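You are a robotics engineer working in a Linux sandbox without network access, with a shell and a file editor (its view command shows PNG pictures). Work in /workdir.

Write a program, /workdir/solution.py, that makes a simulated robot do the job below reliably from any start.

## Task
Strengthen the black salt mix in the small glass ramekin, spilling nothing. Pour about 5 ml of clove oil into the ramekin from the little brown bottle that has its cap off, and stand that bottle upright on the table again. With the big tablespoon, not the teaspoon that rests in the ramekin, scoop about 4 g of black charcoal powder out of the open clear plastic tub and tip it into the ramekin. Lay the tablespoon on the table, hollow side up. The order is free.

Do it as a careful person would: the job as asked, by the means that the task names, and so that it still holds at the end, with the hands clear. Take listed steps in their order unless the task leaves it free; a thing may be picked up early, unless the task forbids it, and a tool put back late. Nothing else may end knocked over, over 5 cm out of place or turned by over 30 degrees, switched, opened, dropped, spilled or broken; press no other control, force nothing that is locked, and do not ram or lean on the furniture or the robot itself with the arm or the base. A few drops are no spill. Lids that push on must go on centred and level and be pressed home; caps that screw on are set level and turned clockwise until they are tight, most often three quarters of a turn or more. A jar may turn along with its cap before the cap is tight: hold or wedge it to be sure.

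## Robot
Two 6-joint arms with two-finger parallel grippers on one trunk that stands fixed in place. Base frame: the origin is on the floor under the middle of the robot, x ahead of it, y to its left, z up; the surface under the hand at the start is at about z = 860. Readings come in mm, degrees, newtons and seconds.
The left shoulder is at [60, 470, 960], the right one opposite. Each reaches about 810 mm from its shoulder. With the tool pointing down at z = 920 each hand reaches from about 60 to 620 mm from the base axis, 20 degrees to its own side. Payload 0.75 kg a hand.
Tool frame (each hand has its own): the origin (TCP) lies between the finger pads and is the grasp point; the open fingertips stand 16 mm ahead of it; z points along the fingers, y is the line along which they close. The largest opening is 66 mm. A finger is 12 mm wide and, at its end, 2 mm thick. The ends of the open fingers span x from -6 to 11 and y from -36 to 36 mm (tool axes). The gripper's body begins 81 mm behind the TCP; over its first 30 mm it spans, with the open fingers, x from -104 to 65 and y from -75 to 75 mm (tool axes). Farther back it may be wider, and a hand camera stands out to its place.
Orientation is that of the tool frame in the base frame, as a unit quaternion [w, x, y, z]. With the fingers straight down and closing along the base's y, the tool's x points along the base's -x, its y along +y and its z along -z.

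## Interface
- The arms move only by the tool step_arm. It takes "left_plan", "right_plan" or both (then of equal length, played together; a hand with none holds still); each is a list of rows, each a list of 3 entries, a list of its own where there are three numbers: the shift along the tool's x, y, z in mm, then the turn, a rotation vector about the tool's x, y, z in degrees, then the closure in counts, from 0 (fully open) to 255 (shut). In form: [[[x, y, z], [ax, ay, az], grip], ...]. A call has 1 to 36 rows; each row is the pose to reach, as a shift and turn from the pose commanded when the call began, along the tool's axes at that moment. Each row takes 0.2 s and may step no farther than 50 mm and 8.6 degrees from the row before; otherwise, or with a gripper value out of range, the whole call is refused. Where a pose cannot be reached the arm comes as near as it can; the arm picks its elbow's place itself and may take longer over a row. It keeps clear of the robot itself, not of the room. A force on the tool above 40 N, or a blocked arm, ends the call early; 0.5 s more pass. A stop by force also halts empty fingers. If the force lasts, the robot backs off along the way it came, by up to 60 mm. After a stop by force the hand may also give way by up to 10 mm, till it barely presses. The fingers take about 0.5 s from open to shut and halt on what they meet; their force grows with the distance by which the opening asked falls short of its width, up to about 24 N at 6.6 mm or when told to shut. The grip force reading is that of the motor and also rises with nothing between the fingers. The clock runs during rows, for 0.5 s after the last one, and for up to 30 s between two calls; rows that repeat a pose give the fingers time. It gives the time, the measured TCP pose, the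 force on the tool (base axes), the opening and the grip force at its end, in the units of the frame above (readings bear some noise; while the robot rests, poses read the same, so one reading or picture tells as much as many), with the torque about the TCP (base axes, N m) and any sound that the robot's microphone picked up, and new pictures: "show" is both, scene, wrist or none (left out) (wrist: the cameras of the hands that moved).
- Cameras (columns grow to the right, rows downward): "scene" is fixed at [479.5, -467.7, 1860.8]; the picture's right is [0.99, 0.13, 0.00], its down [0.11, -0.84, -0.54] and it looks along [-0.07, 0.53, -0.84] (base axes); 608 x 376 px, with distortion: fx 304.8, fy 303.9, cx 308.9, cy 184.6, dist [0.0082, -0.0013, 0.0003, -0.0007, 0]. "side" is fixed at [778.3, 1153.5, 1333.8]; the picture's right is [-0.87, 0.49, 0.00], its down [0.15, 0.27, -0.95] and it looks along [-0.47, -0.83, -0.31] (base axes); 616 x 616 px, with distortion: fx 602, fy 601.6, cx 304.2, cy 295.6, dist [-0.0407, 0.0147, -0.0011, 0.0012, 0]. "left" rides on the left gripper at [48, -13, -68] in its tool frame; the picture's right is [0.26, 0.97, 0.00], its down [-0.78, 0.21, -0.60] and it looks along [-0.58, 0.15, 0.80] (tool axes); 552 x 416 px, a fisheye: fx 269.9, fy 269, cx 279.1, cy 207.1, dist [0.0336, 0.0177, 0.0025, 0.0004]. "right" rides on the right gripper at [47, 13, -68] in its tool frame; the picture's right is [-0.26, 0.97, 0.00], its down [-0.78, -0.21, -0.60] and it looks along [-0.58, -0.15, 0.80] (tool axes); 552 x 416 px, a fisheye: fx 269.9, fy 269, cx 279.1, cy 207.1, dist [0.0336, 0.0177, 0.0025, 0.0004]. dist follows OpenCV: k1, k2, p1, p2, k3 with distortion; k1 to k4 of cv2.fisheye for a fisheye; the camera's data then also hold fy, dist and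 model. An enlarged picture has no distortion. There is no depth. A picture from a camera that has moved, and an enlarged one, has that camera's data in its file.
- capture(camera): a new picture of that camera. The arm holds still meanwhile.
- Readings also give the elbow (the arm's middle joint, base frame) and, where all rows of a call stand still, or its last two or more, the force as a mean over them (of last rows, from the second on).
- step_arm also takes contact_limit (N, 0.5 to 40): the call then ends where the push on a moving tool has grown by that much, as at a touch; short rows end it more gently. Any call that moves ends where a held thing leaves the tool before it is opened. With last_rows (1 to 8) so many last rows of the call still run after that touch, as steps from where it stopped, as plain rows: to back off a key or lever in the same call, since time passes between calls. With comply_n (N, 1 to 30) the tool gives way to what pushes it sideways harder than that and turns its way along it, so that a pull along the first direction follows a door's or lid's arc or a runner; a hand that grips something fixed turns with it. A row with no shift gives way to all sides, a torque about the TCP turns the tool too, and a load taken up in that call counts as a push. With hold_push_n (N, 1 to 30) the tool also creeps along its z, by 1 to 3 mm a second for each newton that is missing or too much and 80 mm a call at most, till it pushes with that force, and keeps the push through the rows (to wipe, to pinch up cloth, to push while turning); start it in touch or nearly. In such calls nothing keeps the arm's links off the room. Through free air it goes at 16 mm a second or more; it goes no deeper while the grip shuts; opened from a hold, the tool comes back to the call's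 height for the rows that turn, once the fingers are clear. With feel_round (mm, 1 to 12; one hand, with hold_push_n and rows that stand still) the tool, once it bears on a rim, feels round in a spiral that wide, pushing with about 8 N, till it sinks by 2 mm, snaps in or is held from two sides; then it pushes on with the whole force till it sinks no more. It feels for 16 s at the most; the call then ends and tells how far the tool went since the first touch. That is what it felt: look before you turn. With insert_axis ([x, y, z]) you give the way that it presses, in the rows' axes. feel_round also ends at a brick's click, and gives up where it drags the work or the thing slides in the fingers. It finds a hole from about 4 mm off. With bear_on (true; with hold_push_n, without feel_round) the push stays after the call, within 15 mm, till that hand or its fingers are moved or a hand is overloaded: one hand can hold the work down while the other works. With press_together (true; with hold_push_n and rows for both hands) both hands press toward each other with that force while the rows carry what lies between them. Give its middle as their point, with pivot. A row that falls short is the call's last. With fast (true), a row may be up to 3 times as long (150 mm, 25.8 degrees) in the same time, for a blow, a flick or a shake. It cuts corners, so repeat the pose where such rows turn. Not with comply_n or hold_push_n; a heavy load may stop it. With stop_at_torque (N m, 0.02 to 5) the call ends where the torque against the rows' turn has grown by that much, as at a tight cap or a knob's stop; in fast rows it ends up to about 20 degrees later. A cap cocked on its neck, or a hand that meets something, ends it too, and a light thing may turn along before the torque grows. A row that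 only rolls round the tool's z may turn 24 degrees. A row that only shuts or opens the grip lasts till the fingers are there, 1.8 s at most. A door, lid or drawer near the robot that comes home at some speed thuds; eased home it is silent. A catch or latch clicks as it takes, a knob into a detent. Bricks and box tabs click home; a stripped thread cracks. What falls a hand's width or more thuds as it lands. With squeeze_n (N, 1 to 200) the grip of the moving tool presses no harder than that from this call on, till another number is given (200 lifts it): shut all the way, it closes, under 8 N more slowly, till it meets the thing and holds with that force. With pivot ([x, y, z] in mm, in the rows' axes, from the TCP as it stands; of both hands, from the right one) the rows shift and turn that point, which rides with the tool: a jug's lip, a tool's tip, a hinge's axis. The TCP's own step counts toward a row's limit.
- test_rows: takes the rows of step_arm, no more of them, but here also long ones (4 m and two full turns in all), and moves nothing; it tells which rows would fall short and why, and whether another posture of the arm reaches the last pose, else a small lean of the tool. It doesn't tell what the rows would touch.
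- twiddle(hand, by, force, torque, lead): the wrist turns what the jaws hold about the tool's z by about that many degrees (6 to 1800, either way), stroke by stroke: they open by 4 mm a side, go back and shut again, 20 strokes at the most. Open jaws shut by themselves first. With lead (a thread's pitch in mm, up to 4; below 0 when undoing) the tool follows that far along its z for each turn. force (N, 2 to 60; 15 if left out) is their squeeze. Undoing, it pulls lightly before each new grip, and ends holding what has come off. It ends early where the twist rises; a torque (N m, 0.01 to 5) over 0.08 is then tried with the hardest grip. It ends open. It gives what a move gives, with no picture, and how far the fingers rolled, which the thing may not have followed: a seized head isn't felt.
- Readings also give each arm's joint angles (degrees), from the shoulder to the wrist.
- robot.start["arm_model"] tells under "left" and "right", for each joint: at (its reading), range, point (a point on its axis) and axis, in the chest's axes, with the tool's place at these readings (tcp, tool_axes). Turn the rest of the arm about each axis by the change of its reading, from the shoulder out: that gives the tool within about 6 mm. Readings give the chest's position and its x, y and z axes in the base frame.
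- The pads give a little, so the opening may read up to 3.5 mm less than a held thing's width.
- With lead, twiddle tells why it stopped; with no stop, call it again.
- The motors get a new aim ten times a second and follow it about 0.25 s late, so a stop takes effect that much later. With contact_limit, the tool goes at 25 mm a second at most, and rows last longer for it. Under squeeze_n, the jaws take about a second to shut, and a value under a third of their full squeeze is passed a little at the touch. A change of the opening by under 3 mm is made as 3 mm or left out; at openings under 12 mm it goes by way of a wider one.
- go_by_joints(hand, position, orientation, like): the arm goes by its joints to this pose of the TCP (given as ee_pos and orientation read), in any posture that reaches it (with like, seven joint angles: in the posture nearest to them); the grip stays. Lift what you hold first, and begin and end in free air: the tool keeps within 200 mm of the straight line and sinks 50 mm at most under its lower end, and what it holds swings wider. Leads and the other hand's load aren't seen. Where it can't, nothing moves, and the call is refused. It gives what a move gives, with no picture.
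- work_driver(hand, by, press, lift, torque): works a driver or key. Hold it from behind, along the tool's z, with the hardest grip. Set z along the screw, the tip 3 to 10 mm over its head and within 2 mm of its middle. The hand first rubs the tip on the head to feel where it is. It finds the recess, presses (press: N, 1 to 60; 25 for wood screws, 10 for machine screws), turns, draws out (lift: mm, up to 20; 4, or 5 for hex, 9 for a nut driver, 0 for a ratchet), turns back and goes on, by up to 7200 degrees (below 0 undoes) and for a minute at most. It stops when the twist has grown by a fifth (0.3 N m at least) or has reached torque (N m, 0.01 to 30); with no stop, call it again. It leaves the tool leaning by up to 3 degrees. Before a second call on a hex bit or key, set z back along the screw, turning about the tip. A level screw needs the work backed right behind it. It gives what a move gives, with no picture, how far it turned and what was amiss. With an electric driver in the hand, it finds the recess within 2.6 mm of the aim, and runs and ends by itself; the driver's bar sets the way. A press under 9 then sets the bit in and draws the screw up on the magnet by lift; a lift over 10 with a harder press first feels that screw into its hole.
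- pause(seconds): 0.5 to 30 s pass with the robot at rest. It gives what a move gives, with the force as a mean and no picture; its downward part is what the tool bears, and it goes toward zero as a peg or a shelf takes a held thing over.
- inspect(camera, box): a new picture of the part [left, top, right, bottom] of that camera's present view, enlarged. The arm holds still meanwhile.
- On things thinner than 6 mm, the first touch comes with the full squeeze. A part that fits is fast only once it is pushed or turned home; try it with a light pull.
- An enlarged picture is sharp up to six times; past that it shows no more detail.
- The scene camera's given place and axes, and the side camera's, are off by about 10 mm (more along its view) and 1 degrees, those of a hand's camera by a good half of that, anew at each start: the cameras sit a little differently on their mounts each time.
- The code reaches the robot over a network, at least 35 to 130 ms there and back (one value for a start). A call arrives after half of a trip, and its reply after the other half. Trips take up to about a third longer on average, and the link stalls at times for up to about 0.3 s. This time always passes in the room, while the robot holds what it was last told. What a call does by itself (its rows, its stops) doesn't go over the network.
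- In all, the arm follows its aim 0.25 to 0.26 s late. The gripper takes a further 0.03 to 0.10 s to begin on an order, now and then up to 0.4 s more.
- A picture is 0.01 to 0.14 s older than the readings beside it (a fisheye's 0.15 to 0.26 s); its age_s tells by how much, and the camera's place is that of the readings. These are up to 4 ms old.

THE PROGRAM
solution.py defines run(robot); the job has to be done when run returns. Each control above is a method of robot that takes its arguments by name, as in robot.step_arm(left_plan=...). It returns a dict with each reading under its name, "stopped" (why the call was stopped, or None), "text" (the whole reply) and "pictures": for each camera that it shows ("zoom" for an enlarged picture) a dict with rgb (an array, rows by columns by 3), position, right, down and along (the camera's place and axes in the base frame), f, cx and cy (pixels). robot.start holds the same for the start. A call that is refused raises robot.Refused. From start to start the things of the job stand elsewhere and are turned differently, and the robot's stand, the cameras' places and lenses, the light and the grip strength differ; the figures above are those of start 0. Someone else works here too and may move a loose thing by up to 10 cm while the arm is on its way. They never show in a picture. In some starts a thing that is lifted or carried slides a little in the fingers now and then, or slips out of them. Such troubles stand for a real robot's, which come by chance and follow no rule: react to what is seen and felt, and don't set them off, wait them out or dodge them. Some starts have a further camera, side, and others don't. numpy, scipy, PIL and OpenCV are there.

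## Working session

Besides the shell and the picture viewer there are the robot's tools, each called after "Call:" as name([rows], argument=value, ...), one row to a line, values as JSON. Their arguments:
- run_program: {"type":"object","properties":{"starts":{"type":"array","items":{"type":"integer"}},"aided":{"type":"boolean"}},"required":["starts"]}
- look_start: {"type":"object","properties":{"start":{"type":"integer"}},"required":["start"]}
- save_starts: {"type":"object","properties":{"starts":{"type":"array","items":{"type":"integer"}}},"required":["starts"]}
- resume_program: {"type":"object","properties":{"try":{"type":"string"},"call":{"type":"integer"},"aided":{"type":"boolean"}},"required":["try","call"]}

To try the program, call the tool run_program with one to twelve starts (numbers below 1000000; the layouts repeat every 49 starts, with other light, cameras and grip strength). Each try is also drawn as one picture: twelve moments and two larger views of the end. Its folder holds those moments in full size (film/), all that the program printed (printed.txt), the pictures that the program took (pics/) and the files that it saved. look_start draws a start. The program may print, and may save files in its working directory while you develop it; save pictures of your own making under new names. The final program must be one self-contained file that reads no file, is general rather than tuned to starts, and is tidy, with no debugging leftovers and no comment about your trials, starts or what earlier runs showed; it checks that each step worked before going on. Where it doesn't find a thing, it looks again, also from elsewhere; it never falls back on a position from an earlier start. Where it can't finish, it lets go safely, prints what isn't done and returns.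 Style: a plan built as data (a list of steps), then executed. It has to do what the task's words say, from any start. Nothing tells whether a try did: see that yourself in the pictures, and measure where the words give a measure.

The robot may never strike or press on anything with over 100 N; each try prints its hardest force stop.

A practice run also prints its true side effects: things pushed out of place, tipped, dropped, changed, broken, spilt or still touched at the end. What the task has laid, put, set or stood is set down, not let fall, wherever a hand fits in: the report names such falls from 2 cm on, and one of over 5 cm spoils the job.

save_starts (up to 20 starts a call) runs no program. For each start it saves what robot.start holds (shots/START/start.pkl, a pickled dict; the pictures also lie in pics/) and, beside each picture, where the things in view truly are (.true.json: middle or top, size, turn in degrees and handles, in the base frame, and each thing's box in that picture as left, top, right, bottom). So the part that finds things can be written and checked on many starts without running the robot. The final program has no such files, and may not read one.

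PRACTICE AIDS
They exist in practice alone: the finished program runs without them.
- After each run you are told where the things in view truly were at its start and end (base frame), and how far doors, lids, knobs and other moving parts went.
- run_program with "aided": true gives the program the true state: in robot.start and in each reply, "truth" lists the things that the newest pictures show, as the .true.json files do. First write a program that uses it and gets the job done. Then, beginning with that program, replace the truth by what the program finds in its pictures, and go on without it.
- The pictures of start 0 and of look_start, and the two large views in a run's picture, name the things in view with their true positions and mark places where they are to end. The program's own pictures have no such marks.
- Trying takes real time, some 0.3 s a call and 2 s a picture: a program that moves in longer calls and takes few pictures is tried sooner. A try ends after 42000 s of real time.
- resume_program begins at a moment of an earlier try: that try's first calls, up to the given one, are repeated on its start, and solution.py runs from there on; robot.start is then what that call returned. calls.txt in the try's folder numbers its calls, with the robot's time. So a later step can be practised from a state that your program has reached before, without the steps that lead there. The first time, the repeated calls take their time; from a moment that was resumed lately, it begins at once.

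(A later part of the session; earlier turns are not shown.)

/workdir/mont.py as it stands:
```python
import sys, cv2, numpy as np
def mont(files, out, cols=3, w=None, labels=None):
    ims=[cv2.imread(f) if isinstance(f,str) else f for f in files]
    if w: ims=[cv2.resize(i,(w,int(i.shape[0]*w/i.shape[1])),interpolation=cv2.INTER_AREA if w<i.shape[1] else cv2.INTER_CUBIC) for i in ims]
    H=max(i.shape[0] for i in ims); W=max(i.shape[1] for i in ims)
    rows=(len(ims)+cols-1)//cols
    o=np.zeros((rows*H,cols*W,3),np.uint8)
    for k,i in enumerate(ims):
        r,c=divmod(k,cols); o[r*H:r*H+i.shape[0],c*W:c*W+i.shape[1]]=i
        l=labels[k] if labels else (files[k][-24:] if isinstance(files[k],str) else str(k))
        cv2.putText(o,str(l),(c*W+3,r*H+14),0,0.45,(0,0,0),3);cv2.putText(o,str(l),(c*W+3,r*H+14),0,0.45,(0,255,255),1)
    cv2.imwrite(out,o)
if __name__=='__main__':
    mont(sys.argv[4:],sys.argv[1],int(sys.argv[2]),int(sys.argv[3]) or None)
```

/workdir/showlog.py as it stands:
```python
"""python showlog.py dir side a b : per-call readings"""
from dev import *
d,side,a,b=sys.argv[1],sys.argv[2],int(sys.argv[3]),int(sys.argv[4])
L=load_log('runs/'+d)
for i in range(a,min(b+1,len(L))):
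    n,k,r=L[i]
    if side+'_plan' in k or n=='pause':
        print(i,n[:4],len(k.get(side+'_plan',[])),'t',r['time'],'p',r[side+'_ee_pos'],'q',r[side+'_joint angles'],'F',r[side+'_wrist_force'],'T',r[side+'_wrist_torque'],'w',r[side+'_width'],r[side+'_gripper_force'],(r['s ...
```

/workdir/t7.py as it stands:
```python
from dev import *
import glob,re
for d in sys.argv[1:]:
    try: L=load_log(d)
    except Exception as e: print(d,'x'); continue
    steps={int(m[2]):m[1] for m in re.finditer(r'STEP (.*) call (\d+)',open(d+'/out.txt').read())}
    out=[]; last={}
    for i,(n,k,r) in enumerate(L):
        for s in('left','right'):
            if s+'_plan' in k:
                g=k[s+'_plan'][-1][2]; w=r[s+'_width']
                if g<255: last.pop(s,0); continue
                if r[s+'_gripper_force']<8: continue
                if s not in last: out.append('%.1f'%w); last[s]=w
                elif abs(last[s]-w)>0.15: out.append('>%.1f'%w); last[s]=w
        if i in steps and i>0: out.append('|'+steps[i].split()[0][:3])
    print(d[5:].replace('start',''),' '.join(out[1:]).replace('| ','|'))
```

Call:
run_program(starts=[57,62,70,77,100,103,109,111,114,123,126,132])

```text
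start 57: the program ran to its end; ended at 366 s after 281 calls; force stops 0; side effects: none; picture: runs/044_start57/film.png
truly, at the start (base frame, mm): clove oil bottle middle [576.0, 297.0, 890.0], turned -154.0 degrees; glass ramekin middle [500.0, 54.0, 879.0], turned -90.0 degrees; oak table top [712.0, -186.0, 860.0], turned -89.0 degrees; tablespoon middle [521.0, -372.0, 869.0], turned -60.0 degrees; charcoal tub middle [399.0, -159.0, 902.0], turned -87.0 degrees; teaspoon middle [512.0, 90.0, 897.0], turned -106.0 degrees
truly, at the end (base frame, mm): clove oil bottle middle [575.0, 297.0, 890.0], turned -159.0 degrees; glass ramekin middle [500.0, 54.0, 879.0], turned -90.0 degrees; oak table top [712.0, -186.0, 860.0], turned -89.0 degrees; tablespoon middle [523.0, -372.0, 869.0], turned -60.0 degrees; charcoal tub middle [396.0, -158.0, 902.0], turned -87.0 degrees
truly, parts that move: cauldron handle turns from 0 (shut) to 207 (open) degrees: -0 at the start, -0 to -0 on the way, -0 at the end; grinder head turns from 0 (shut) to 360 (open) degrees: 0 at the start, 0 to 0 on the way, 0 at the end
Done, with about 3.7 g of charcoal.

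start 62: the program ran to its end; ended at 556 s after 598 calls; force stops 1, the hardest at 40 N; side effects: oil clove tipped; spilled 4 ml or g; something was spilt; picture: runs/044_start62/film.png
truly, at the start (base frame, mm): clove oil bottle middle [614.0, 172.0, 890.0], turned 132.0 degrees; glass ramekin middle [500.0, 129.0, 879.0], turned -90.0 degrees; oak table top [712.0, -286.0, 860.0], turned -89.0 degrees; tablespoon middle [526.0, -162.0, 869.0], turned 141.0 degrees; charcoal tub middle [523.0, 14.0, 902.0], turned 84.0 degrees; teaspoon middle [512.0, 165.0, 897.0], turned -106.0 degrees
truly, at the end (base frame, mm): clove oil bottle middle [636.0, 154.0, 872.0], turned 55.0 degrees; glass ramekin middle [500.0, 129.0, 879.0], turned -90.0 degrees; oak table top [712.0, -286.0, 860.0], turned -89.0 degrees; tablespoon middle [479.0, -162.0, 869.0], turned 122.0 degrees; charcoal tub middle [523.0, 9.0, 902.0], turned 80.0 degrees
truly, parts that move: cauldron handle turns from 0 (shut) to 207 (open) degrees: -0 at the start, -0 to -0 on the way, -0 at the end; grinder head turns from 0 (shut) to 360 (open) degrees: 0 at the start, 0 to 0 on the way, 0 at the end
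Could not take the open bottle: the left arm stopped: stopped in row 9 (left hand): the held thing left the tool; the commanded pose is now the measured one
Could not find the things: not to be found: bottle
Could not find the things: not to be found: bottle
Could not take the tablespoon: the right arm cannot reach a pose on its way
Not done: finding all the things; pouring the clove oil; standing the bottle on the table

start 70: the program ran to its end; ended at 1151 s after 1117 calls; force stops 0; side effects: spilled 7 ml or g; tablespoon was dropped, not set down; something was spilt; picture: runs/044_start70/film.png
truly, at the start (base frame, mm): clove oil bottle middle [596.0, 439.0, 890.0], turned 27.0 degrees; glass ramekin middle [450.0, 208.0, 879.0], turned -90.0 degrees; oak table top [662.0, -236.0, 860.0], turned -89.0 degrees; tablespoon middle [406.0, -83.0, 869.0], turned 20.0 degrees; charcoal tub middle [330.0, 55.0, 902.0], turned -90.0 degrees; teaspoon middle [462.0, 244.0, 897.0], turned -106.0 degrees
truly, at the end (base frame, mm): clove oil bottle middle [596.0, 440.0, 890.0], turned 25.0 degrees; glass ramekin middle [450.0, 208.0, 879.0], turned -90.0 degrees; oak table top [662.0, -236.0, 860.0], turned -89.0 degrees; tablespoon middle [277.0, -90.0, 869.0], turned 22.0 degrees; charcoal tub middle [313.0, 39.0, 902.0], turned -96.0 degrees; teaspoon middle [463.0, 244.0, 897.0], turned -106.0 degrees
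truly, parts that move: cauldron handle turns from 0 (shut) to 207 (open) degrees: -0 at the start, -0 to -0 on the way, -0 at the end; grinder head turns from 0 (shut) to 360 (open) degrees: 0 at the start, 0 to 0 on the way, 0 at the end
Could not scoop the charcoal: the spoon has come up empty
Could not tip the charcoal into the ramekin: the right arm has no free way there
Could not tip the charcoal into the ramekin: the right arm has no free way there
Could not tip the charcoal into the ramekin: the right arm has no free way there
Could not tip the charcoal into the ramekin: the right arm has no free way there
Could not take the tablespoon: the right arm stopped: stopped in row 6 (right hand): the held thing left the tool; the commanded pose is now the measured one
Could not get a better hold of the tablespoon: the right arm stopped: stopped in row 9 (right hand): the held thing left the tool; the commanded pose is now the measured one
Could not find the things: not to be found: spoon
Could not find the things: not to be found: spoon
Not done: finding all the things; scooping the charcoal; tipping the charcoal in; laying the tablespoon on the table

start 77: the program ran to its end; ended at 625 s after 558 calls; force stops 0; side effects: none; picture: runs/044_start77/film.png
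truly, at the start (base frame, mm): clove oil bottle middle [589.0, 349.0, 890.0], turned 106.0 degrees; glass ramekin middle [550.0, 217.0, 879.0], turned -90.0 degrees; oak table top [762.0, -186.0, 860.0], turned -89.0 degrees; tablespoon middle [465.0, -198.0, 869.0], turned 175.0 degrees; charcoal tub middle [496.0, 13.0, 902.0], turned 164.0 degrees
truly, at the end (base frame, mm): clove oil bottle middle [590.0, 349.0, 890.0], turned 104.0 degrees; glass ramekin middle [550.0, 217.0, 879.0], turned -90.0 degrees; oak table top [762.0, -186.0, 860.0], turned -89.0 degrees; tablespoon middle [442.0, -196.0, 869.0], turned 84.0 degrees; charcoal tub middle [494.0, 3.0, 902.0], turned 162.0 degrees; teaspoon middle [563.0, 253.0, 897.0], turned -105.0 degrees
truly, parts that move: cauldron handle turns from 0 (shut) to 207 (open) degrees: -0 at the start, -0 to -0 on the way, -0 at the end; grinder head turns from 0 (shut) to 360 (open) degrees: 0 at the start, 0 to 0 on the way, 0 at the end
Could not take the tablespoon: the spoon is not where it should be
Could not take the tablespoon: the right arm stopped: stopped in row 5 (right hand): the held thing left the tool; the commanded pose is now the measured one
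Could not tip the charcoal into the ramekin: the right arm cannot reach a pose on its way
Done, with about 4.4 g of charcoal.

start 100: the program ran to its end; ended at 438 s after 393 calls; force stops 0; side effects: none; picture: runs/044_start100/film.png
truly, at the start (base frame, mm): clove oil bottle middle [228.0, 107.0, 890.0], turned -34.0 degrees; glass ramekin middle [283.0, 0.0, 879.0], turned -90.0 degrees; oak table top [662.0, -286.0, 860.0], turned -89.0 degrees; tablespoon middle [309.0, -287.0, 869.0], turned 170.0 degrees; charcoal tub middle [376.0, -127.0, 902.0], turned -124.0 degrees; teaspoon middle [295.0, 36.0, 897.0], turned -106.0 degrees; cauldron handle middle [705.0, -388.0, 993.0], turned to -0.0 degrees (shut 0.0, open 207.0); salt drum lid middle [746.0, -186.0, 996.0], turned -102.0 degrees
truly, at the end (base frame, mm): clove oil bottle middle [240.0, 94.0, 890.0], turned -34.0 degrees; glass ramekin middle [283.0, 0.0, 879.0], turned -90.0 degrees; tablespoon middle [321.0, -278.0, 869.0], turned 120.0 degrees; charcoal tub middle [379.0, -132.0, 902.0], turned -123.0 degrees
truly, parts that move: cauldron handle turns from 0 (shut) to 207 (open) degrees: -0 at the start, -0 to -0 on the way, -0 at the end; grinder head turns from 0 (shut) to 360 (open) degrees: 0 at the start, 0 to 0 on the way, 0 at the end
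Done, with about 4.1 g of charcoal.

start 103: the program ran to its end; ended at 553 s after 477 calls; force stops 0; side effects: none; picture: runs/044_start103/film.png
truly, at the start (base frame, mm): clove oil bottle middle [451.0, 366.0, 890.0], turned 22.0 degrees; glass ramekin middle [450.0, 226.0, 879.0], turned -90.0 degrees; oak table top [662.0, -236.0, 860.0], turned -89.0 degrees; tablespoon middle [538.0, -172.0, 869.0], turned 99.0 degrees; charcoal tub middle [330.0, 127.0, 902.0], turned -108.0 degrees; teaspoon middle [462.0, 262.0, 897.0], turned -106.0 degrees
truly, at the end (base frame, mm): clove oil bottle middle [453.0, 366.0, 890.0], turned 20.0 degrees; glass ramekin middle [450.0, 226.0, 879.0], turned -90.0 degrees; tablespoon middle [495.0, -186.0, 869.0], turned 81.0 degrees; charcoal tub middle [330.0, 126.0, 902.0], turned -108.0 degrees; teaspoon middle [463.0, 262.0, 897.0], turned -105.0 degrees
truly, parts that move: cauldron handle turns from 0 (shut) to 207 (open) degrees: -0 at the start, -0 to -0 on the way, -0 at the end; grinder head turns from 0 (shut) to 360 (open) degrees: 0 at the start, 0 to 0 on the way, 0 at the end
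Could not take the open bottle: the bottle has slid down in the fingers
Could not draw the tablespoon within reach: the spoon is not where it should be
Could not take the tablespoon: the right arm stopped: stopped in row 1 (right hand): the held thing left the tool; the commanded pose is now the measured one
Could not take the tablespoon: the right arm stopped: stopped in row 11 (right hand): the held thing left the tool; the commanded pose is now the measured one
Done, with about 3.8 g of charcoal.

start 109: the program ran to its end; ended at 646 s after 587 calls; force stops 0; side effects: none; picture: runs/044_start109/film.png
truly, at the start (base frame, mm): clove oil bottle middle [652.0, 440.0, 890.0], turned 9.0 degrees; glass ramekin middle [550.0, 274.0, 879.0], turned -90.0 degrees; oak table top [762.0, -186.0, 860.0], turned -89.0 degrees; tablespoon middle [508.0, -163.0, 869.0], turned -8.0 degrees; charcoal tub middle [542.0, 3.0, 902.0], turned -23.0 degrees
truly, at the end (base frame, mm): clove oil bottle middle [652.0, 438.0, 890.0], turned 9.0 degrees; glass ramekin middle [550.0, 274.0, 879.0], turned -90.0 degrees; oak table top [762.0, -186.0, 860.0], turned -89.0 degrees; tablespoon middle [481.0, -119.0, 869.0], turned -41.0 degrees; charcoal tub middle [538.0, 6.0, 902.0], turned -21.0 degrees; teaspoon middle [563.0, 310.0, 897.0], turned -105.0 degrees
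truly, parts that move: cauldron handle turns from 0 (shut) to 207 (open) degrees: -0 at the start, -0 to -0 on the way, -0 at the end; grinder head turns from 0 (shut) to 360 (open) degrees: 0 at the start, 0 to 0 on the way, 0 at the end
Could not take the tablespoon: the spoon is not where it should be
Could not scoop the charcoal: the spoon has come up empty
Could not scoop the charcoal: the spoon has come up empty
Done, with about 4.4 g of charcoal.

start 111: the program ran to its end; ended at 472 s after 400 calls; force stops 0; side effects: none; picture: runs/044_start111/film.png
truly, at the start (base frame, mm): clove oil bottle middle [614.0, 172.0, 890.0], turned 132.0 degrees; glass ramekin middle [500.0, 129.0, 879.0], turned -90.0 degrees; oak table top [712.0, -286.0, 860.0], turned -89.0 degrees; tablespoon middle [526.0, -162.0, 869.0], turned 141.0 degrees; charcoal tub middle [523.0, 14.0, 902.0], turned 84.0 degrees; teaspoon middle [512.0, 165.0, 897.0], turned -106.0 degrees
truly, at the end (base frame, mm): clove oil bottle middle [600.0, 186.0, 890.0], turned 132.0 degrees; glass ramekin middle [500.0, 129.0, 879.0], turned -90.0 degrees; oak table top [712.0, -286.0, 860.0], turned -89.0 degrees; tablespoon middle [483.0, -162.0, 869.0], turned 120.0 degrees; charcoal tub middle [522.0, 9.0, 902.0], turned 84.0 degrees
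truly, parts that move: cauldron handle turns from 0 (shut) to 207 (open) degrees: -0 at the start, -0 to -0 on the way, -0 at the end; grinder head turns from 0 (shut) to 360 (open) degrees: 0 at the start, 0 to 0 on the way, 0 at the end
Done, with about 3.9 g of charcoal.

start 114: the program ran to its end; ended at 580 s after 507 calls; force stops 0; side effects: none; picture: runs/044_start114/film.png
truly, at the start (base frame, mm): clove oil bottle middle [504.0, 225.0, 890.0], turned -7.0 degrees; glass ramekin middle [550.0, -14.0, 879.0], turned -90.0 degrees; oak table top [762.0, -386.0, 860.0], turned -89.0 degrees; tablespoon middle [593.0, -375.0, 869.0], turned -120.0 degrees; charcoal tub middle [679.0, -178.0, 902.0], turned -66.0 degrees; teaspoon middle [562.0, 22.0, 897.0], turned -106.0 degrees
truly, at the end (base frame, mm): clove oil bottle middle [506.0, 225.0, 890.0], turned -8.0 degrees; glass ramekin middle [550.0, -14.0, 879.0], turned -90.0 degrees; oak table top [762.0, -386.0, 860.0], turned -89.0 degrees; tablespoon middle [524.0, -322.0, 869.0], turned -56.0 degrees; charcoal tub middle [673.0, -180.0, 902.0], turned -70.0 degrees
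truly, parts that move: cauldron handle turns from 0 (shut) to 207 (open) degrees: -0 at the start, -0 to -0 on the way, -0 at the end; grinder head turns from 0 (shut) to 360 (open) degrees: 0 at the start, 0 to 0 on the way, 0 at the end
Done, with about 3.7 g of charcoal.

start 123: the program ran to its end; ended at 416 s after 301 calls; force stops 0; side effects: none; picture: runs/044_start123/film.png
truly, at the start (base frame, mm): clove oil bottle middle [593.0, 327.0, 890.0], turned 64.0 degrees; glass ramekin middle [500.0, 248.0, 879.0], turned -90.0 degrees; oak table top [712.0, -136.0, 860.0], turned -89.0 degrees; tablespoon middle [405.0, -106.0, 869.0], turned -141.0 degrees; charcoal tub middle [636.0, 155.0, 902.0], turned 78.0 degrees
truly, at the end (base frame, mm): clove oil bottle middle [592.0, 324.0, 890.0], turned 59.0 degrees; glass ramekin middle [500.0, 248.0, 879.0], turned -90.0 degrees; oak table top [712.0, -136.0, 860.0], turned -89.0 degrees; tablespoon middle [405.0, -120.0, 869.0], turned -100.0 degrees; charcoal tub middle [636.0, 156.0, 902.0], turned 79.0 degrees; teaspoon middle [512.0, 284.0, 897.0], turned -106.0 degrees
truly, parts that move: cauldron handle turns from 0 (shut) to 207 (open) degrees: -0 at the start, -0 to -0 on the way, -0 at the end; grinder head turns from 0 (shut) to 360 (open) degrees: 0 at the start, 0 to 0 on the way, 0 at the end
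Done, with about 3.6 g of charcoal.

start 126: the program ran to its end; ended at 422 s after 343 calls; force stops 2, the hardest at 40 N; side effects: none; picture: runs/044_start126/film.png
truly, at the start (base frame, mm): clove oil bottle middle [589.0, 349.0, 890.0], turned 106.0 degrees; glass ramekin middle [550.0, 217.0, 879.0], turned -90.0 degrees; oak table top [762.0, -186.0, 860.0], turned -89.0 degrees; tablespoon middle [465.0, -198.0, 869.0], turned 175.0 degrees; charcoal tub middle [496.0, 13.0, 902.0], turned 164.0 degrees
truly, at the end (base frame, mm): clove oil bottle middle [574.0, 362.0, 890.0], turned 98.0 degrees; glass ramekin middle [550.0, 217.0, 879.0], turned -90.0 degrees; oak table top [762.0, -186.0, 860.0], turned -89.0 degrees; tablespoon middle [443.0, -193.0, 869.0], turned 122.0 degrees; charcoal tub middle [497.0, 10.0, 902.0], turned 163.0 degrees; teaspoon middle [562.0, 253.0, 897.0], turned -106.0 degrees
truly, parts that move: cauldron handle turns from 0 (shut) to 207 (open) degrees: -0 at the start, -0 to -0 on the way, -0 at the end; grinder head turns from 0 (shut) to 360 (open) degrees: 0 at the start, 0 to 0 on the way, 0 at the end
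Done, with about 4.3 g of charcoal.

start 132: the program ran to its end; ended at 474 s after 385 calls; force stops 0; side effects: none; picture: runs/044_start132/film.png
truly, at the start (base frame, mm): clove oil bottle middle [613.0, 177.0, 890.0], turned 59.0 degrees; glass ramekin middle [527.0, 0.0, 879.0], turned -90.0 degrees; oak table top [712.0, -286.0, 860.0], turned -89.0 degrees; tablespoon middle [495.0, -364.0, 869.0], turned 31.0 degrees; charcoal tub middle [660.0, -189.0, 902.0], turned 121.0 degrees; teaspoon middle [539.0, 36.0, 897.0], turned -106.0 degrees
truly, at the end (base frame, mm): clove oil bottle middle [613.0, 178.0, 890.0], turned 59.0 degrees; glass ramekin middle [527.0, 0.0, 879.0], turned -90.0 degrees; oak table top [712.0, -286.0, 860.0], turned -89.0 degrees; tablespoon middle [483.0, -318.0, 869.0], turned -19.0 degrees; charcoal tub middle [659.0, -189.0, 902.0], turned 121.0 degrees
truly, parts that move: cauldron handle turns from 0 (shut) to 207 (open) degrees: -0 at the start, -0 to -0 on the way, -0 at the end; grinder head turns from 0 (shut) to 360 (open) degrees: 0 at the start, 0 to 0 on the way, 0 at the end
Could not draw the tablespoon within reach: the spoon is not where it should be
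Done, with about 3.7 g of charcoal.
```

```bash
cd /workdir; export OMP_NUM_THREADS=1; python t7.py runs/044* | cut -c1-330; grep -v "fit \|cand" runs/044_start62/out.txt | sed -n 4,22p | cut -c1-150; python showlog.py 044_start62 left 55 90 | cut -c1-220
```

```text
044_100 |tak 24.4 |pou |sta |tak 9.0 |get 10.4 |sco |put |sco |sco |tip |lay |cle
044_103 |tak 23.8 >14.0 |get |sta |tak 23.8 |pou >23.6 |sta |dra |get |fin |tak 9.1 >0.0 |get |fin |tak 9.1 >0.0 |get |fin |tak 9.1 |get 10.6 |sco >10.4 >10.6 >10.4 >10.6 >10.4 >10.6 |sco >10.4 >10.6 >10.4 >10.6 >10.4 >10.6 |tip >10.4 |lay |cle
044_109 |tak 23.9 |pou |sta |tak |get |fin |tak 8.7 |lay |tak 9.1 |get 10.6 |sco |sco |sco |put |sco |sco |get |sco |get |sco |put |sco |tip |lay |cle
044_111 |tak 23.6 |pou |sta |tak 9.5 |lay |tak 9.5 |get 10.6 |sco |sco |put |sco |tip |lay |cle
044_114 |tak 23.5 |pou |sta >23.2 >23.5 |dra |tak 9.0 |get 10.5 |sco |sco |put |sco |sco |sco |sco |put |sco |tip >10.2 |lay |cle
044_123 |tak 23.5 |pou >22.9 |sta >22.6 |tak 9.3 |lay >9.0 |tak 9.0 |get 10.4 >10.1 |sco >10.4 >10.1 >10.4 >10.1 >10.4 |tip >10.1 |lay |cle
044_126 |tak 24.0 >23.4 |pou |sta |tak 8.7 |lay |tak 9.0 |get 10.2 |sco |sco |tip |lay |cle
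044_132 |tak 23.4 |pou |sta |dra |get |tak 8.6 |get 10.6 |sco |sco |put |sco |tip |lay |cle
044_57 |tak 23.7 |pou >23.5 >23.7 >23.1 |sta |tak 9.0 |get >8.8 10.5 |sco |tip >10.3 |lay |cle
044_62 |tak 23.5 >0.0 |get |fin |get |fin |get |tak 7.9 |get >7.7 |lay |tak 8.9 |get >8.4 10.6 |sco >10.3 |sco |sco |put |sco >10.1 >10.3 >10.1 >10.3 |sco >10.1 >10.3 >10.1 >10.3 >10.1 >10.3 |tip >10.1 |lay |cle
044_70 |tak 23.6 |pou |sta >23.2 |tak 9.0 |get >8.8 10.4 |sco |get |sco |put |sco |put |sco |put |sco |put |sco |put >10.1 |sco >10.3 >10.1 >10.3 >10.1 >10.3 |tip |get |get |get |get |lay >10.1 >10.3 >10.1 |tak 9.0 |get 10.4 |sco >10.6 >10.4 >10.6 >10.4 >10.6 |lay >10.4 |tak 9.0 >9.2 >0.0 |get |fin |tak 9.0 >9.2 |get >9.0 10.4 >
044_77 |tak 24.1 |pou |sta >23.8 |tak 8.5 |lay |tak |get |fin |tak 9.2 >0.0 |get |fin |tak 8.8 |get 10.5 |sco >10.9 >10.5 >10.9 >10.5 >10.9 |sco >10.5 >10.9 >10.5 >10.9 >10.5 >10.9 |put >10.5 |sco >10.9 >10.5 >10.9 >10.5 >10.9 |put >10.5 |sco |sco |tip |get |tip |lay |cle
> search [['tub', 'ramekin', 'bottle', 'spoon']] call 59
STEP take the open bottle call 99 t 113.6
   open left 56 {} 55.9 0.0 [ 340.3  231.6 1139.1]
= manoeuvre (267, 40) call 102
= missing [] call 107
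   ease left [-0.6 -3.4 -3.3] F [-3.7  1.4 -1.7]
   ease left [-1.1 -5.7 -0.1] F [24.  -4.8  0. ]
   open left 0 {'squeeze_n': 200} 23.5 33.4 [616.  170.4 880.3]
   open left 0 {} 23.5 32.8 [616.  170.3 880.4]
Could not take the open bottle: the left arm stopped: stopped in row 9 (left hand): the held thing left the tool; the commanded pose is now the measur
STEP get clear call 124 t 145.6
   open right 66.0 {'squeeze_n': 200} 66.0 0.0 [ 264.2 -474.1 1138.8]
   open left 30 {'squeeze_n': 200} 30.0 0.1 [597.6 181.2 983.3]
= missing [] call 131
STEP find the things call 131 t 152.7
> search [['bottle']] call 131
! search not to be found: bottle
Could not find the things: not to be found: bottle
STEP get clear call 213 t 184.2
55 step 36 t 81.1 p [420.3, 211.1, 1051.5] q [35.7, -3.5, 0.0, 101.5, -0.1, 50.0, -129.2] F [-0.2, -0.9, -8.3] T [-0.12, -0.18, 0.01] w 66.0 0.1  
56 step 1 t 81.9 p [420.3, 210.4, 1051.8] q [35.7, -3.5, 0.0, 101.5, 0.1, 50.0, -129.4] F [-1.2, -1.1, -0.7] T [0.11, -0.03, 0.01] w 66.0 0.0  
58 step 24 t 87.4 p [270.5, 473.3, 1138.0] q [-0.6, -26.1, 0.0, 100.2, -0.3, 105.9, -0.3] F [1.9, -0.6, -5.2] T [0.01, -0.34, -0.05] w 66.0 0.1  
59 step 1 t 88.2 p [270.4, 473.7, 1138.2] q [-0.6, -26.1, 0.0, 100.2, -0.4, 105.9, -0.1] F [3.5, -1.5, 5.5] T [-0.07, 0.21, 0.0] w 66.0 0.0  
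86 step 9 t 112.9 p [337.2, 234.9, 1140.8] q [38.0, 5.1, 0.0, 68.2, 4.4, 109.6, 29.4] F [-12.9, 11.0, -13.7] T [-0.06, -0.26, 0.02] w 66.0 0.0  
87 step 1 t 113.6 p [337.6, 234.2, 1140.4] q [38.2, 5.3, 0.0, 68.1, 4.2, 109.6, 29.5] F [9.9, -7.0, 8.8] T [0.16, 0.37, -0.07] w 66.0 0.0  
```

```bash
cd /workdir; export OMP_NUM_THREADS=1; python showlog.py 044_start62 left 100 125 | cut -c1-220;  python showlog.py 029_start62 left 100 122 | cut -c1-220 | tail -9; grep "fit.*bottle" runs/044_start62/out.txt | head -5
```

```text
100 step 3 t 118.5 p [337.3, 234.0, 1140.3] q [38.2, 5.2, 0.0, 68.1, 4.3, 109.6, 29.5] F [0.8, -2.1, -1.8] T [0.13, -0.01, 0.04] w 55.9 0.0  
103 step 16 t 125.9 p [618.9, 224.8, 975.8] q [8.6, 53.4, 0.0, 35.5, 52.6, 86.9, -83.5] F [-32.6, 5.8, -4.1] T [0.17, 0.2, -0.28] w 55.9 0.1  
104 step 1 t 126.8 p [619.7, 223.4, 977.6] q [8.8, 53.5, 0.0, 34.9, 52.6, 86.9, -82.9] F [-26.0, 4.6, -5.3] T [-0.17, -0.2, 0.27] w 55.9 0.1  
108 step 8 t 129.4 p [621.0, 222.6, 927.7] q [8.8, 54.6, 0.0, 42.4, 53.2, 81.4, -89.8] F [8.4, -0.5, 6.2] T [0.11, 0.23, -0.29] w 55.9 0.0  
109 step 1 t 130.1 p [620.7, 222.1, 927.2] q [8.9, 54.6, 0.0, 42.4, 53.2, 81.3, -89.5] F [-3.7, 1.4, -1.7] T [0.03, -0.15, 0.11] w 55.9 0.1  
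111 step 9 t 132.6 p [618.4, 172.9, 888.6] q [13.6, 59.3, 0.0, 40.9, 54.4, 75.5, -89.9] F [-31.6, 9.8, 1.5] T [0.05, 0.18, -0.34] w 55.9 0.1  
112 step 1 t 133.4 p [618.0, 171.7, 888.7] q [13.7, 59.3, 0.0, 41.0, 54.4, 75.4, -89.9] F [24.0, -4.8, 0.0] T [0.15, 0.16, -0.28] w 55.9 0.0  
113 step 1 t 134.2 p [616.3, 172.6, 887.3] q [13.7, 59.1, 0.0, 41.7, 54.5, 75.5, -89.3] F [34.0, -9.0, -4.9] T [-0.11, -0.24, 0.29] w 55.9 0.3  
114 step 1 t 134.9 p [616.1, 172.7, 887.6] q [13.7, 59.1, 0.0, 41.6, 54.4, 75.6, -89.1] F [-9.5, 3.6, -1.3] T [0.06, 0.06, -0.11] w 55.9 0.1  
115 step 1 t 135.7 p [619.2, 176.2, 890.5] q [13.2, 59.1, 0.0, 41.1, 54.4, 75.8, -89.5] F [-8.9, 1.6, -5.0] T [0.11, -0.19, 0.27] w 55.9 0.1  
116 step 1 t 136.5 p [619.3, 176.3, 891.0] q [13.2, 59.1, 0.0, 41.0, 54.4, 75.9, -89.4] F [-19.7, 5.0, -1.4] T [0.07, -0.12, 0.1] w 55.9 0.1  
117 step 1 t 137.2 p [619.8, 176.6, 891.4] q [13.2, 59.1, 0.0, 41.0, 54.4, 75.8, -89.6] F [23.6, -4.6, -3.1] T [-0.07, 0.25, -0.26] w 55.9 0.0  
118 step 1 t 138.0 p [619.8, 176.5, 892.1] q [13.2, 59.1, 0.0, 40.8, 54.4, 75.9, -89.5] F [-25.8, 5.3, -1.9] T [0.09, -0.27, 0.27] w 55.9 0.0  
119 step 1 t 138.7 p [619.4, 176.7, 890.1] q [13.2, 59.0, 0.0, 41.3, 54.4, 75.6, -90.0] F [33.0, -6.6, -2.8] T [0.05, 0.23, -0.26] w 55.9 0.0  
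120 step 1 t 139.5 p [619.6, 176.7, 889.0] q [13.2, 59.0, 0.0, 41.4, 54.4, 75.5, -90.1] F [7.8, -1.4, -1.1] T [0.09, -0.07, 0.02] w 55.9 0.0  
121 step 3 t 140.8 p [619.5, 176.7, 889.1] q [13.2, 59.0, 0.0, 41.4, 54.4, 75.5, -90.1] F [5.6, -1.1, 0.7] T [0.05, -0.08, 0.07] w 23.5 33.4  
122 step 3 t 142.0 p [619.5, 176.6, 889.1] q [13.3, 59.0, 0.0, 41.4, 54.4, 75.5, -90.1] F [6.4, -1.1, -0.2] T [0.03, -0.03, 0.04] w 23.5 32.8  
123 step 9 t 144.8 p [600.1, 187.0, 993.4] q [12.7, 47.6, 0.0, 43.4, 52.9, 81.5, -83.3] F [-2.8, 0.6, 0.4] T [0.05, -0.1, 0.05] w 0.0 25.8 stopped in row 9 (left hand): the held thing left the tool;  
108 step 1 t 129.0 p [619.7, 224.2, 926.8] q [8.6, 54.7, 0.0, 42.6, 53.5, 81.8, -90.0] F [-21.7, 3.8, -3.3] T [0.15, -0.24, 0.25] w 55.9 0.0  
110 step 9 t 131.5 p [618.7, 172.5, 888.6] q [13.7, 59.5, 0.0, 40.5, 54.2, 75.7, -89.2] F [-31.7, 7.9, 2.2] T [0.07, 0.12, -0.2] w 55.9 0.1  
111 step 1 t 132.3 p [618.5, 171.5, 889.2] q [13.8, 59.5, 0.0, 40.4, 54.2, 75.6, -89.1] F [19.8, -3.9, 0.1] T [0.11, 0.17, -0.25] w 55.9 0.1  
112 step 3 t 133.7 p [617.9, 171.2, 887.6] q [13.8, 59.5, 0.0, 40.8, 54.3, 75.5, -89.4] F [16.2, -2.4, -0.2] T [0.13, 0.13, -0.18] w 21.8 33.4  
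113 step 3 t 134.8 p [617.8, 171.2, 887.6] q [13.8, 59.5, 0.0, 40.8, 54.3, 75.5, -89.4] F [14.3, -2.7, 0.2] T [0.07, 0.04, -0.2] w 21.8 33.1  
114 step 9 t 137.2 p [596.7, 179.7, 989.2] q [13.4, 48.3, 0.0, 42.9, 52.9, 81.9, -81.9] F [-5.2, 1.2, -10.1] T [-0.12, -0.18, 0.27] w 21.8 32.5  
115 step 1 t 137.9 p [596.6, 180.0, 989.6] q [13.4, 48.2, 0.0, 42.9, 52.9, 81.9, -82.0] F [14.0, -3.9, 2.4] T [0.12, 0.06, -0.12] w 21.8 33.5  
117 step 24 t 144.1 p [473.9, 145.4, 978.0] q [45.8, 11.8, 0.0, 103.9, -48.3, 28.2, 68.5] F [2.6, -2.5, 5.0] T [0.13, 0.15, 0.25] w 21.8 32.5  
118 step 1 t 144.8 p [473.3, 144.8, 977.6] q [45.8, 11.8, 0.0, 103.9, -47.9, 28.1, 67.9] F [-2.8, 5.1, -5.0] T [-0.18, -0.2, -0.28] w 21.8 33.0  
   fit 6 call 71 bottle s 0.54 at [614.9 171.6 860. ] d [1.9 0.6 0. ] [0. 0. 0.]
   fit 7 call 72 bottle s 0.26 at [ 819.2 -210.   860. ] d [11.2 -0.   0. ] [0. 0. 0.]
   fit 8 call 74 bottle sr 0.07 at [ 729.2 -413.6  860. ] d [-3.8  3.4  0. ] [0. 0. 0.]
   fit 9 call 76 bottle sr 0.14 at [ 744.3 -391.2  860. ] d [-0.7 -4.2  0. ] [0. 0. 0.]
   fit 10 call 77 bottle s 0.19 at [ 776.4 -198.2  860. ] d [1.4 8.8 0. ] [0. 0. 0.]
```

```bash
cd /workdir; export OMP_NUM_THREADS=1; grep -v "fit \|cand\|ease\|missing\|open left" runs/044_start70/out.txt | awk '/STEP get a better/{f=1} f' | uniq | cut -c1-110 | awk '!/grip/ || $0!=g {print} /grip/{g=$0}' | head -132 | tr '\n' ';' | sed 's/  */ /g; s/;STEP/\nSTEP/g'; grep "fit.* tub" runs/044_start70/out.txt | sed 's/.*call \([0-9]*\).*at \[\([^]]*\)860.*/\1: \2/' | awk '{x=$2;y=$3; if((x-a)^2+(y-b)^2>6){printf "%s; ",$0; a=x;b=y}}'
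```

```text
STEP get a better hold of the tablespoon call 175 t 225.1;= manoeuvre (36, 17) call 175; grip slant 42.0 u -37 in tool [9.2 0. 6.4] w 8.8; open right 30 {'squeeze_n': 200} 29.9 0.0 [278.8 19.8 973.9]; open right 0 {'squeeze_n': 200} 10.4 32.6 [254.4 1.6 977.6]; open right 0 {} 10.4 33.5 [254.4 1.7 977.8]; grip slant -10.0 u -55 in tool [ 2.4 -0. 7.2] w 10.4; grip slant -11.8 u -53 in tool [ 3.6 -0.2 6.6] w 10.4
STEP scoop the charcoal call 223 t 268.9;= manoeuvre (36, 27) call 223; weigh 1 4.35 sl; weigh 2 0.0 slsl;Could not scoop the charcoal: the spoon has come up empty
STEP get clear call 249 t 293.8; open right 0 {'squeeze_n': 200} 10.4 33.1 [ 224.2 -16. 1034.3]
STEP scoop the charcoal call 256 t 300.3;= manoeuvre (36, 27) call 256; grip slant -17.0 u -50 in tool [3.7 0.2 7.4] w 10.4; weigh 3 6.05 sl; weigh 4 5.78 slsl
STEP put back too large a spoonful call 282 t 328.7;= manoeuvre (30, 25, -125, 8, (0, 0, 0)) call 282; weigh 5 0.0 sl
STEP scoop the charcoal call 303 t 350.5;= manoeuvre (30, 27) call 303; grip slant -17.0 u -50 in tool [3.7 0.2 7.4] w 10.3; weigh 6 5.52 sl; weigh 7 4.62 slsl
STEP put back too large a spoonful call 326 t 375.0;= manoeuvre (30, 25, -125, 8, (0, 0, 0)) call 326; weigh 8 0.01 sl
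STEP scoop the charcoal call 345 t 395.3;= manoeuvre (30, 27) call 345; weigh 9 5.32 sl; weigh 10 4.8 slsl
STEP put back too large a spoonful call 368 t 419.4;= manoeuvre (30, 25, -125, 8, (0, 0, 0)) call 368; weigh 11 0.0 sl
STEP scoop the charcoal call 387 t 439.6;= manoeuvre (30, 27) call 387; grip slant -21.0 u -47 in tool [3.3 0.6 7.4] w 10.3; weigh 12 5.74 sl; weigh 13 5.46 slsl
STEP put back too large a spoonful call 410 t 464.0;= manoeuvre (20, 25, -125, 8, (0, 0, 0)) call 410; weigh 14 0.0 sl
STEP scoop the charcoal call 431 t 485.8;= manoeuvre (24, 27) call 431; grip slant -22.1 u -47 in tool [ 2.4 -0.2 8. ] w 10.3; weigh 15 5.59 sl; weigh 16 5.34 slsl
STEP put back too large a spoonful call 454 t 509.0;= manoeuvre (20, 25, -125, 8, (0, 0, 0)) call 454; weigh 17 0.0 sl
STEP scoop the charcoal call 473 t 528.6;= manoeuvre (24, 27) call 473; grip slant -27.2 u -45 in tool [ 2.9 -0.1 8.7] w 10.1; grip slant -27.2 u -45 in tool [ 2.9 -0.1 8.7] w 10.3; weigh 18 4.43 sl; weigh 19 3.94 slsl
STEP tip the charcoal into the ramekin call 496 t 551.6;! manoeuvre the right arm has no free way there;Could not tip the charcoal into the ramekin: the right arm has no free way there
STEP get clear call 498 t 555.9; open right 0 {'squeeze_n': 200} 10.3 33.5 [ 208.9 1. 1031. ]
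STEP tip the charcoal into the ramekin call 503 t 560.2;! manoeuvre the right arm has no free way there;Could not tip the charcoal into the ramekin: the right arm has no free way there
STEP get clear call 503 t 560.2; open right 0 {'squeeze_n': 200} 10.3 33.3 [ 209.1 0.9 1031.3]
STEP tip the charcoal into the ramekin call 508 t 565.0;! manoeuvre the right arm has no free way there;Could not tip the charcoal into the ramekin: the right arm has no free way there
STEP get clear call 508 t 565.0; open right 0 {'squeeze_n': 200} 10.3 33.3 [ 209.3 0.4 1031. ]
STEP tip the charcoal into the ramekin call 513 t 570.0;! manoeuvre the right arm has no free way there;Could not tip the charcoal into the ramekin: the right arm has no free way there
STEP get clear call 513 t 570.0; open right 0 {'squeeze_n': 200} 10.3 33.3 [ 209. 0.8 1031.7]
STEP lay the tablespoon on the table call 518 t 575.0;= manoeuvre (array([[ 0.94, -0.35, 0. , 405.82], [ 0.35, 0.94, 0. , -79.76], [ 0. , ; open right 0 {'squeeze_n': 3.0} 11.0 3.5 [373. -87.8 953.6]; open right 28 {'squeeze_n': 200} 27.5 0.1 [361.9 -96.5 878. ]
STEP take the tablespoon call 535 t 598.0; open right 32 {} 31.9 0.0 [ 270.3 -470.1 1138.4];= manoeuvre (54, 42, 15) call 538; open right 0 {'squeeze_n': 200} 9.0 33.0 [375.4 -88.3 877.9]; open right 0 {} 9.0 33.1 [375.3 -88.3 878. ]; grip slant 54.0 u -37 in tool [9.8 0.1 6.5] w 9.0; open right 0 {'squeeze_n': 1.5} 10.1 4.0 [375.5 -88.2 878.3]; open right 0 {'squeeze_n': 200} 9.0 32.8 [377.9 -87.6 906.6]; grip slant 42.0 u -37 in tool [9.8 0.1 6.5] w 9.0
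STEP get a better hold of the tablespoon call 560 t 628.5;= manoeuvre (36, 17) call 560; open right 30 {'squeeze_n': 200} 30.1 0.1 [270. 11.7 973.4]; open right 0 {'squeeze_n': 200} 10.4 33.3 [249.1 0.1 979.2]; open right 0 {} 10.4 32.8 [249.1 0.2 979.4]; grip slant -10.3 u -55 in tool [2.4 0. 7.1] w 10.4
STEP scoop the charcoal call 595 t 661.0;= manoeuvre (36, 27) call 595; grip slant -10.3 u -55 in tool [2.4 0. 7.1] w 10.6; weigh 20 4.3 sl; weigh 21 4.03 slsl
STEP lay the tablespoon on the table call 621 t 686.2;= manoeuvre (array([[ 0.94, -0.35, 0. , 405.82], [ 0.35, 0.94, 0. , -79.76], [ 0. , ; open right 0 {'squeeze_n': 3.0} 11.3 4.0 [370.9 -92.1 958.4]; open right 28 {'squeeze_n': 200} 28.4 0.1 [352. -97.4 877.4]
STEP take the tablespoon call 641 t 713.4; open right 32 {} 32.4 0.1 [ 269.6 -470.2 1139.5];= manoeuvre (54, 42, 15) call 644; open right 0 {'squeeze_n': 200} 9.0 33.2 [375.9 -89.7 877.8]; open right 0 {} 9.2 32.9 [375.9 -89.7 877.9]; grip slant 53.9 u -37 in tool [ 9.4 -0. 6.6] w 9.2; open right 0 {'squeeze_n': 1.5} 10.1 3.7 [376. -89.5 878.1]; open right 0 {'squeeze_n': 200} 9.2 32.7 [378.3 -89.8 905.7]; grip slant 42.0 u -37 in tool [ 9.4 -0. 6.6] w 9.2;Could not take the tablespoon: the right arm stopped: stopped in row 6 (right hand): the held thing left the t
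STEP get clear call 665 t 743.3; open right 30 {'squeeze_n': 200} 30.1 0.0 [378.4 -89.5 965.2]
STEP find the things call 674 t 751.9;> search [['spoon']] call 674
STEP take the tablespoon call 681 t 751.9; open right 32 {} 32.9 0.0 [ 269.4 -470.1 1138.8];= manoeuvre (54, 42, 15) call 682; open right 0 {'squeeze_n': 200} 9.0 32.6 [364.2 -93.5 877.9]; open right 0 {} 9.0 32.8 [364.5 -93.3 878. ]; grip slant 53.6 u -37 in tool [9.3 0. 6.8] w 9.0; open right 0 {'squeeze_n': 1.5} 10.1 3.5 [364.3 -93.4 878. ]; open right 0 {'squeeze_n': 200} 9.2 33.2 [367.8 -95.4 907.6]; grip slant 42.0 u -37 in tool [9.3 0. 6.8] w 9.2
STEP get a better hold of the tablespoon call 704 t 781.1;65: 328.8  57.7 ; 254: 327.   55.5 ; 330: 323.   52.7 ; 372: 321.9  50.2 ; 602: 319.7  48.2 ; 744: 314.   44.3 ; 850: 312.1  41.7 ; 
```

```bash
cd /workdir; export OMP_NUM_THREADS=1
grep weigh runs/044_start109/out.txt | tr '\n' ';'; d=runs/044_start70; python mont.py v/a.jpg 1 1200 $d/w02.jpg $d/w04.jpg runs/044_start109/w0{8,9}.jpg runs/044_start109/w1{0,1}.jpg; tail -32 $d/out.txt | cut -c1-170; python mont.py v/b.jpg 1 900 $(ls $d/film/* | tail -1)
```

```text
   weigh 1 2.44 sr;   weigh 2 2.03 srsr;   weigh 3 4.28 sr;   weigh 4 3.23 srsr;   weigh 5 5.65 sr;   weigh 6 4.84 srsr;   weigh 7 0.0 sr;   weigh 8 2.54 sr;   weigh 9 2.21 srsr;   weigh 10 6.13 sr;   weigh 11 0.41 srsr;   weigh 12 5.45 sr;   weigh 13 0.03 srsr;   weigh 14 5.85 sr;   weigh 15 5.29 srsr;   weigh 16 0.02 sr;   weigh 17 5.65 sr;   weigh 18 4.35 srsr;   weigh 19 0.0 sr;   fit 479 call 1085 spoon l 0.17 at [826.8 540.6 861. ] d [ 2.2 -1.3 -0.3] [ 0. -0.  0.]
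   fit 480 call 1085 spoon l 0.17 at [820.7 541.1 861. ] d [-2.9 -3.1  0.8] [ 0.  -0.  -0.1]
   fit 481 call 1087 spoon sr 0.14 at [311.9  87.4 933.1] d [5.1 0.2 1.5] [ 5.4 -5.1  1.5]
   fit 482 call 1087 spoon sr 0.17 at [348.2  77.4 935.5] d [-0.4  1.4 -0.4] [ 8.4  2.2 -1.4]
   fit 483 call 1087 spoon sr 0.19 at [345.3  77.4 936.8] d [0.3 2.7 2. ] [ 0.7 -4.7 -1.5]
   cand spoon [(259, -96, 0.42), (883, 78, 0.28), (349, 6, 0.26), (319, 9, 0.23), (886, 18, 0.21), (418, -45, 0.21)]
   fit 484 call 1097 spoon s 0.25 at [264.  -92.8 860. ] d [-5.9 -0.9  0. ] [ 0.   0.  -0.8]
   fit 485 call 1097 spoon s 0.25 at [262.7 -89.6 861. ] d [-6.  -1.7 -0.5] [ 0.   0.7 -2.8]
   fit 486 call 1097 spoon s 0.23 at [261.2 -97.7 861. ] d [-1.3 -0.1  0. ] [0.  0.3 1.2]
   fit 487 call 1098 spoon s 0.15 at [345.7   3.9 860. ] d [0.4 3.9 0. ] [0.  0.  0.6]
   fit 488 call 1098 spoon s 0.17 at [356.7  -2.7 861. ] d [-11.6   1.8   0.5] [ 0.   0.7 -2.5]
   fit 489 call 1098 spoon s 0.15 at [346.6   2.1 861. ] d [-1.6  1.7 -0.4] [0.  0.3 1.1]
   fit 490 call 1100 spoon sr 0.21 at [406.4 -49.2 860. ] d [12.1  2.5  0. ] [0.  0.  3.5]
   fit 491 call 1100 spoon sr 0.20 at [408.2 -46.8 861. ] d [9.9 2.9 0.8] [-0.  -0.7  2.5]
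   fit 492 call 1100 spoon sr 0.20 at [402.5 -51.1 861. ] d [16.2  1.2 -0.3] [0.  1.2 4.4]
   fit 493 call 1101 spoon s 0.11 at [ 545.9 -606.2  860. ] d [-0.1  7.9  0. ] [ 0.   0.  -0.8]
   fit 494 call 1101 spoon s 0.11 at [ 536.4 -606.   861. ] d [0.  1.  0.3] [ 0. -0.  0.]
   fit 495 call 1101 spoon s 0.11 at [ 539.9 -602.4  861. ] d [-3.7 -0.8  0.2] [ 0.  -0.7 -2.7]
   fit 496 call 1102 spoon l 0.17 at [834.7 538.7 860. ] d [ 3.5 -4.7  0. ] [0.  0.  1.2]
   fit 497 call 1102 spoon l 0.16 at [832.4 536.9 861. ] d [ 0.6 -1.9 -0.5] [ 0.  -0.5  1.8]
   fit 498 call 1102 spoon l 0.17 at [826.7 540.6 861. ] d [-1.4 -0.6  0.2] [-0.  -0.3 -1.3]
! search not to be found: spoon
Could not find the things: not to be found: spoon
STEP get clear call 1103 t 1128.8
   open right 30.1 {'squeeze_n': 200} 30.1 0.0 [ 401.2 -189.5 1130.1]
   open left 46.3 {'squeeze_n': 200} 46.3 0.0 [ 399.8  190.4 1130.2]
   fit 499 call 1110 tub s 0.75 at [311.7  41.6 860. ] d [-0. -0.  0.] [0. 0. 0.]
   fit 500 call 1111 ramekin s 0.62 at [447.8 211.3 860. ] d [0. 0. 0.] [0. 0. 0.]
   fit 501 call 1112 bottle s 0.71 at [592.7 443.6 860. ] d [0. 0. 0.] [0. 0. 0.]
= missing [] call 1112
STEP clear the hands call 1112 t 1142.9
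Not done: finding all the things; scooping the charcoal; tipping the charcoal in; laying the tablespoon on the table
```

View /workdir/v/a.jpg

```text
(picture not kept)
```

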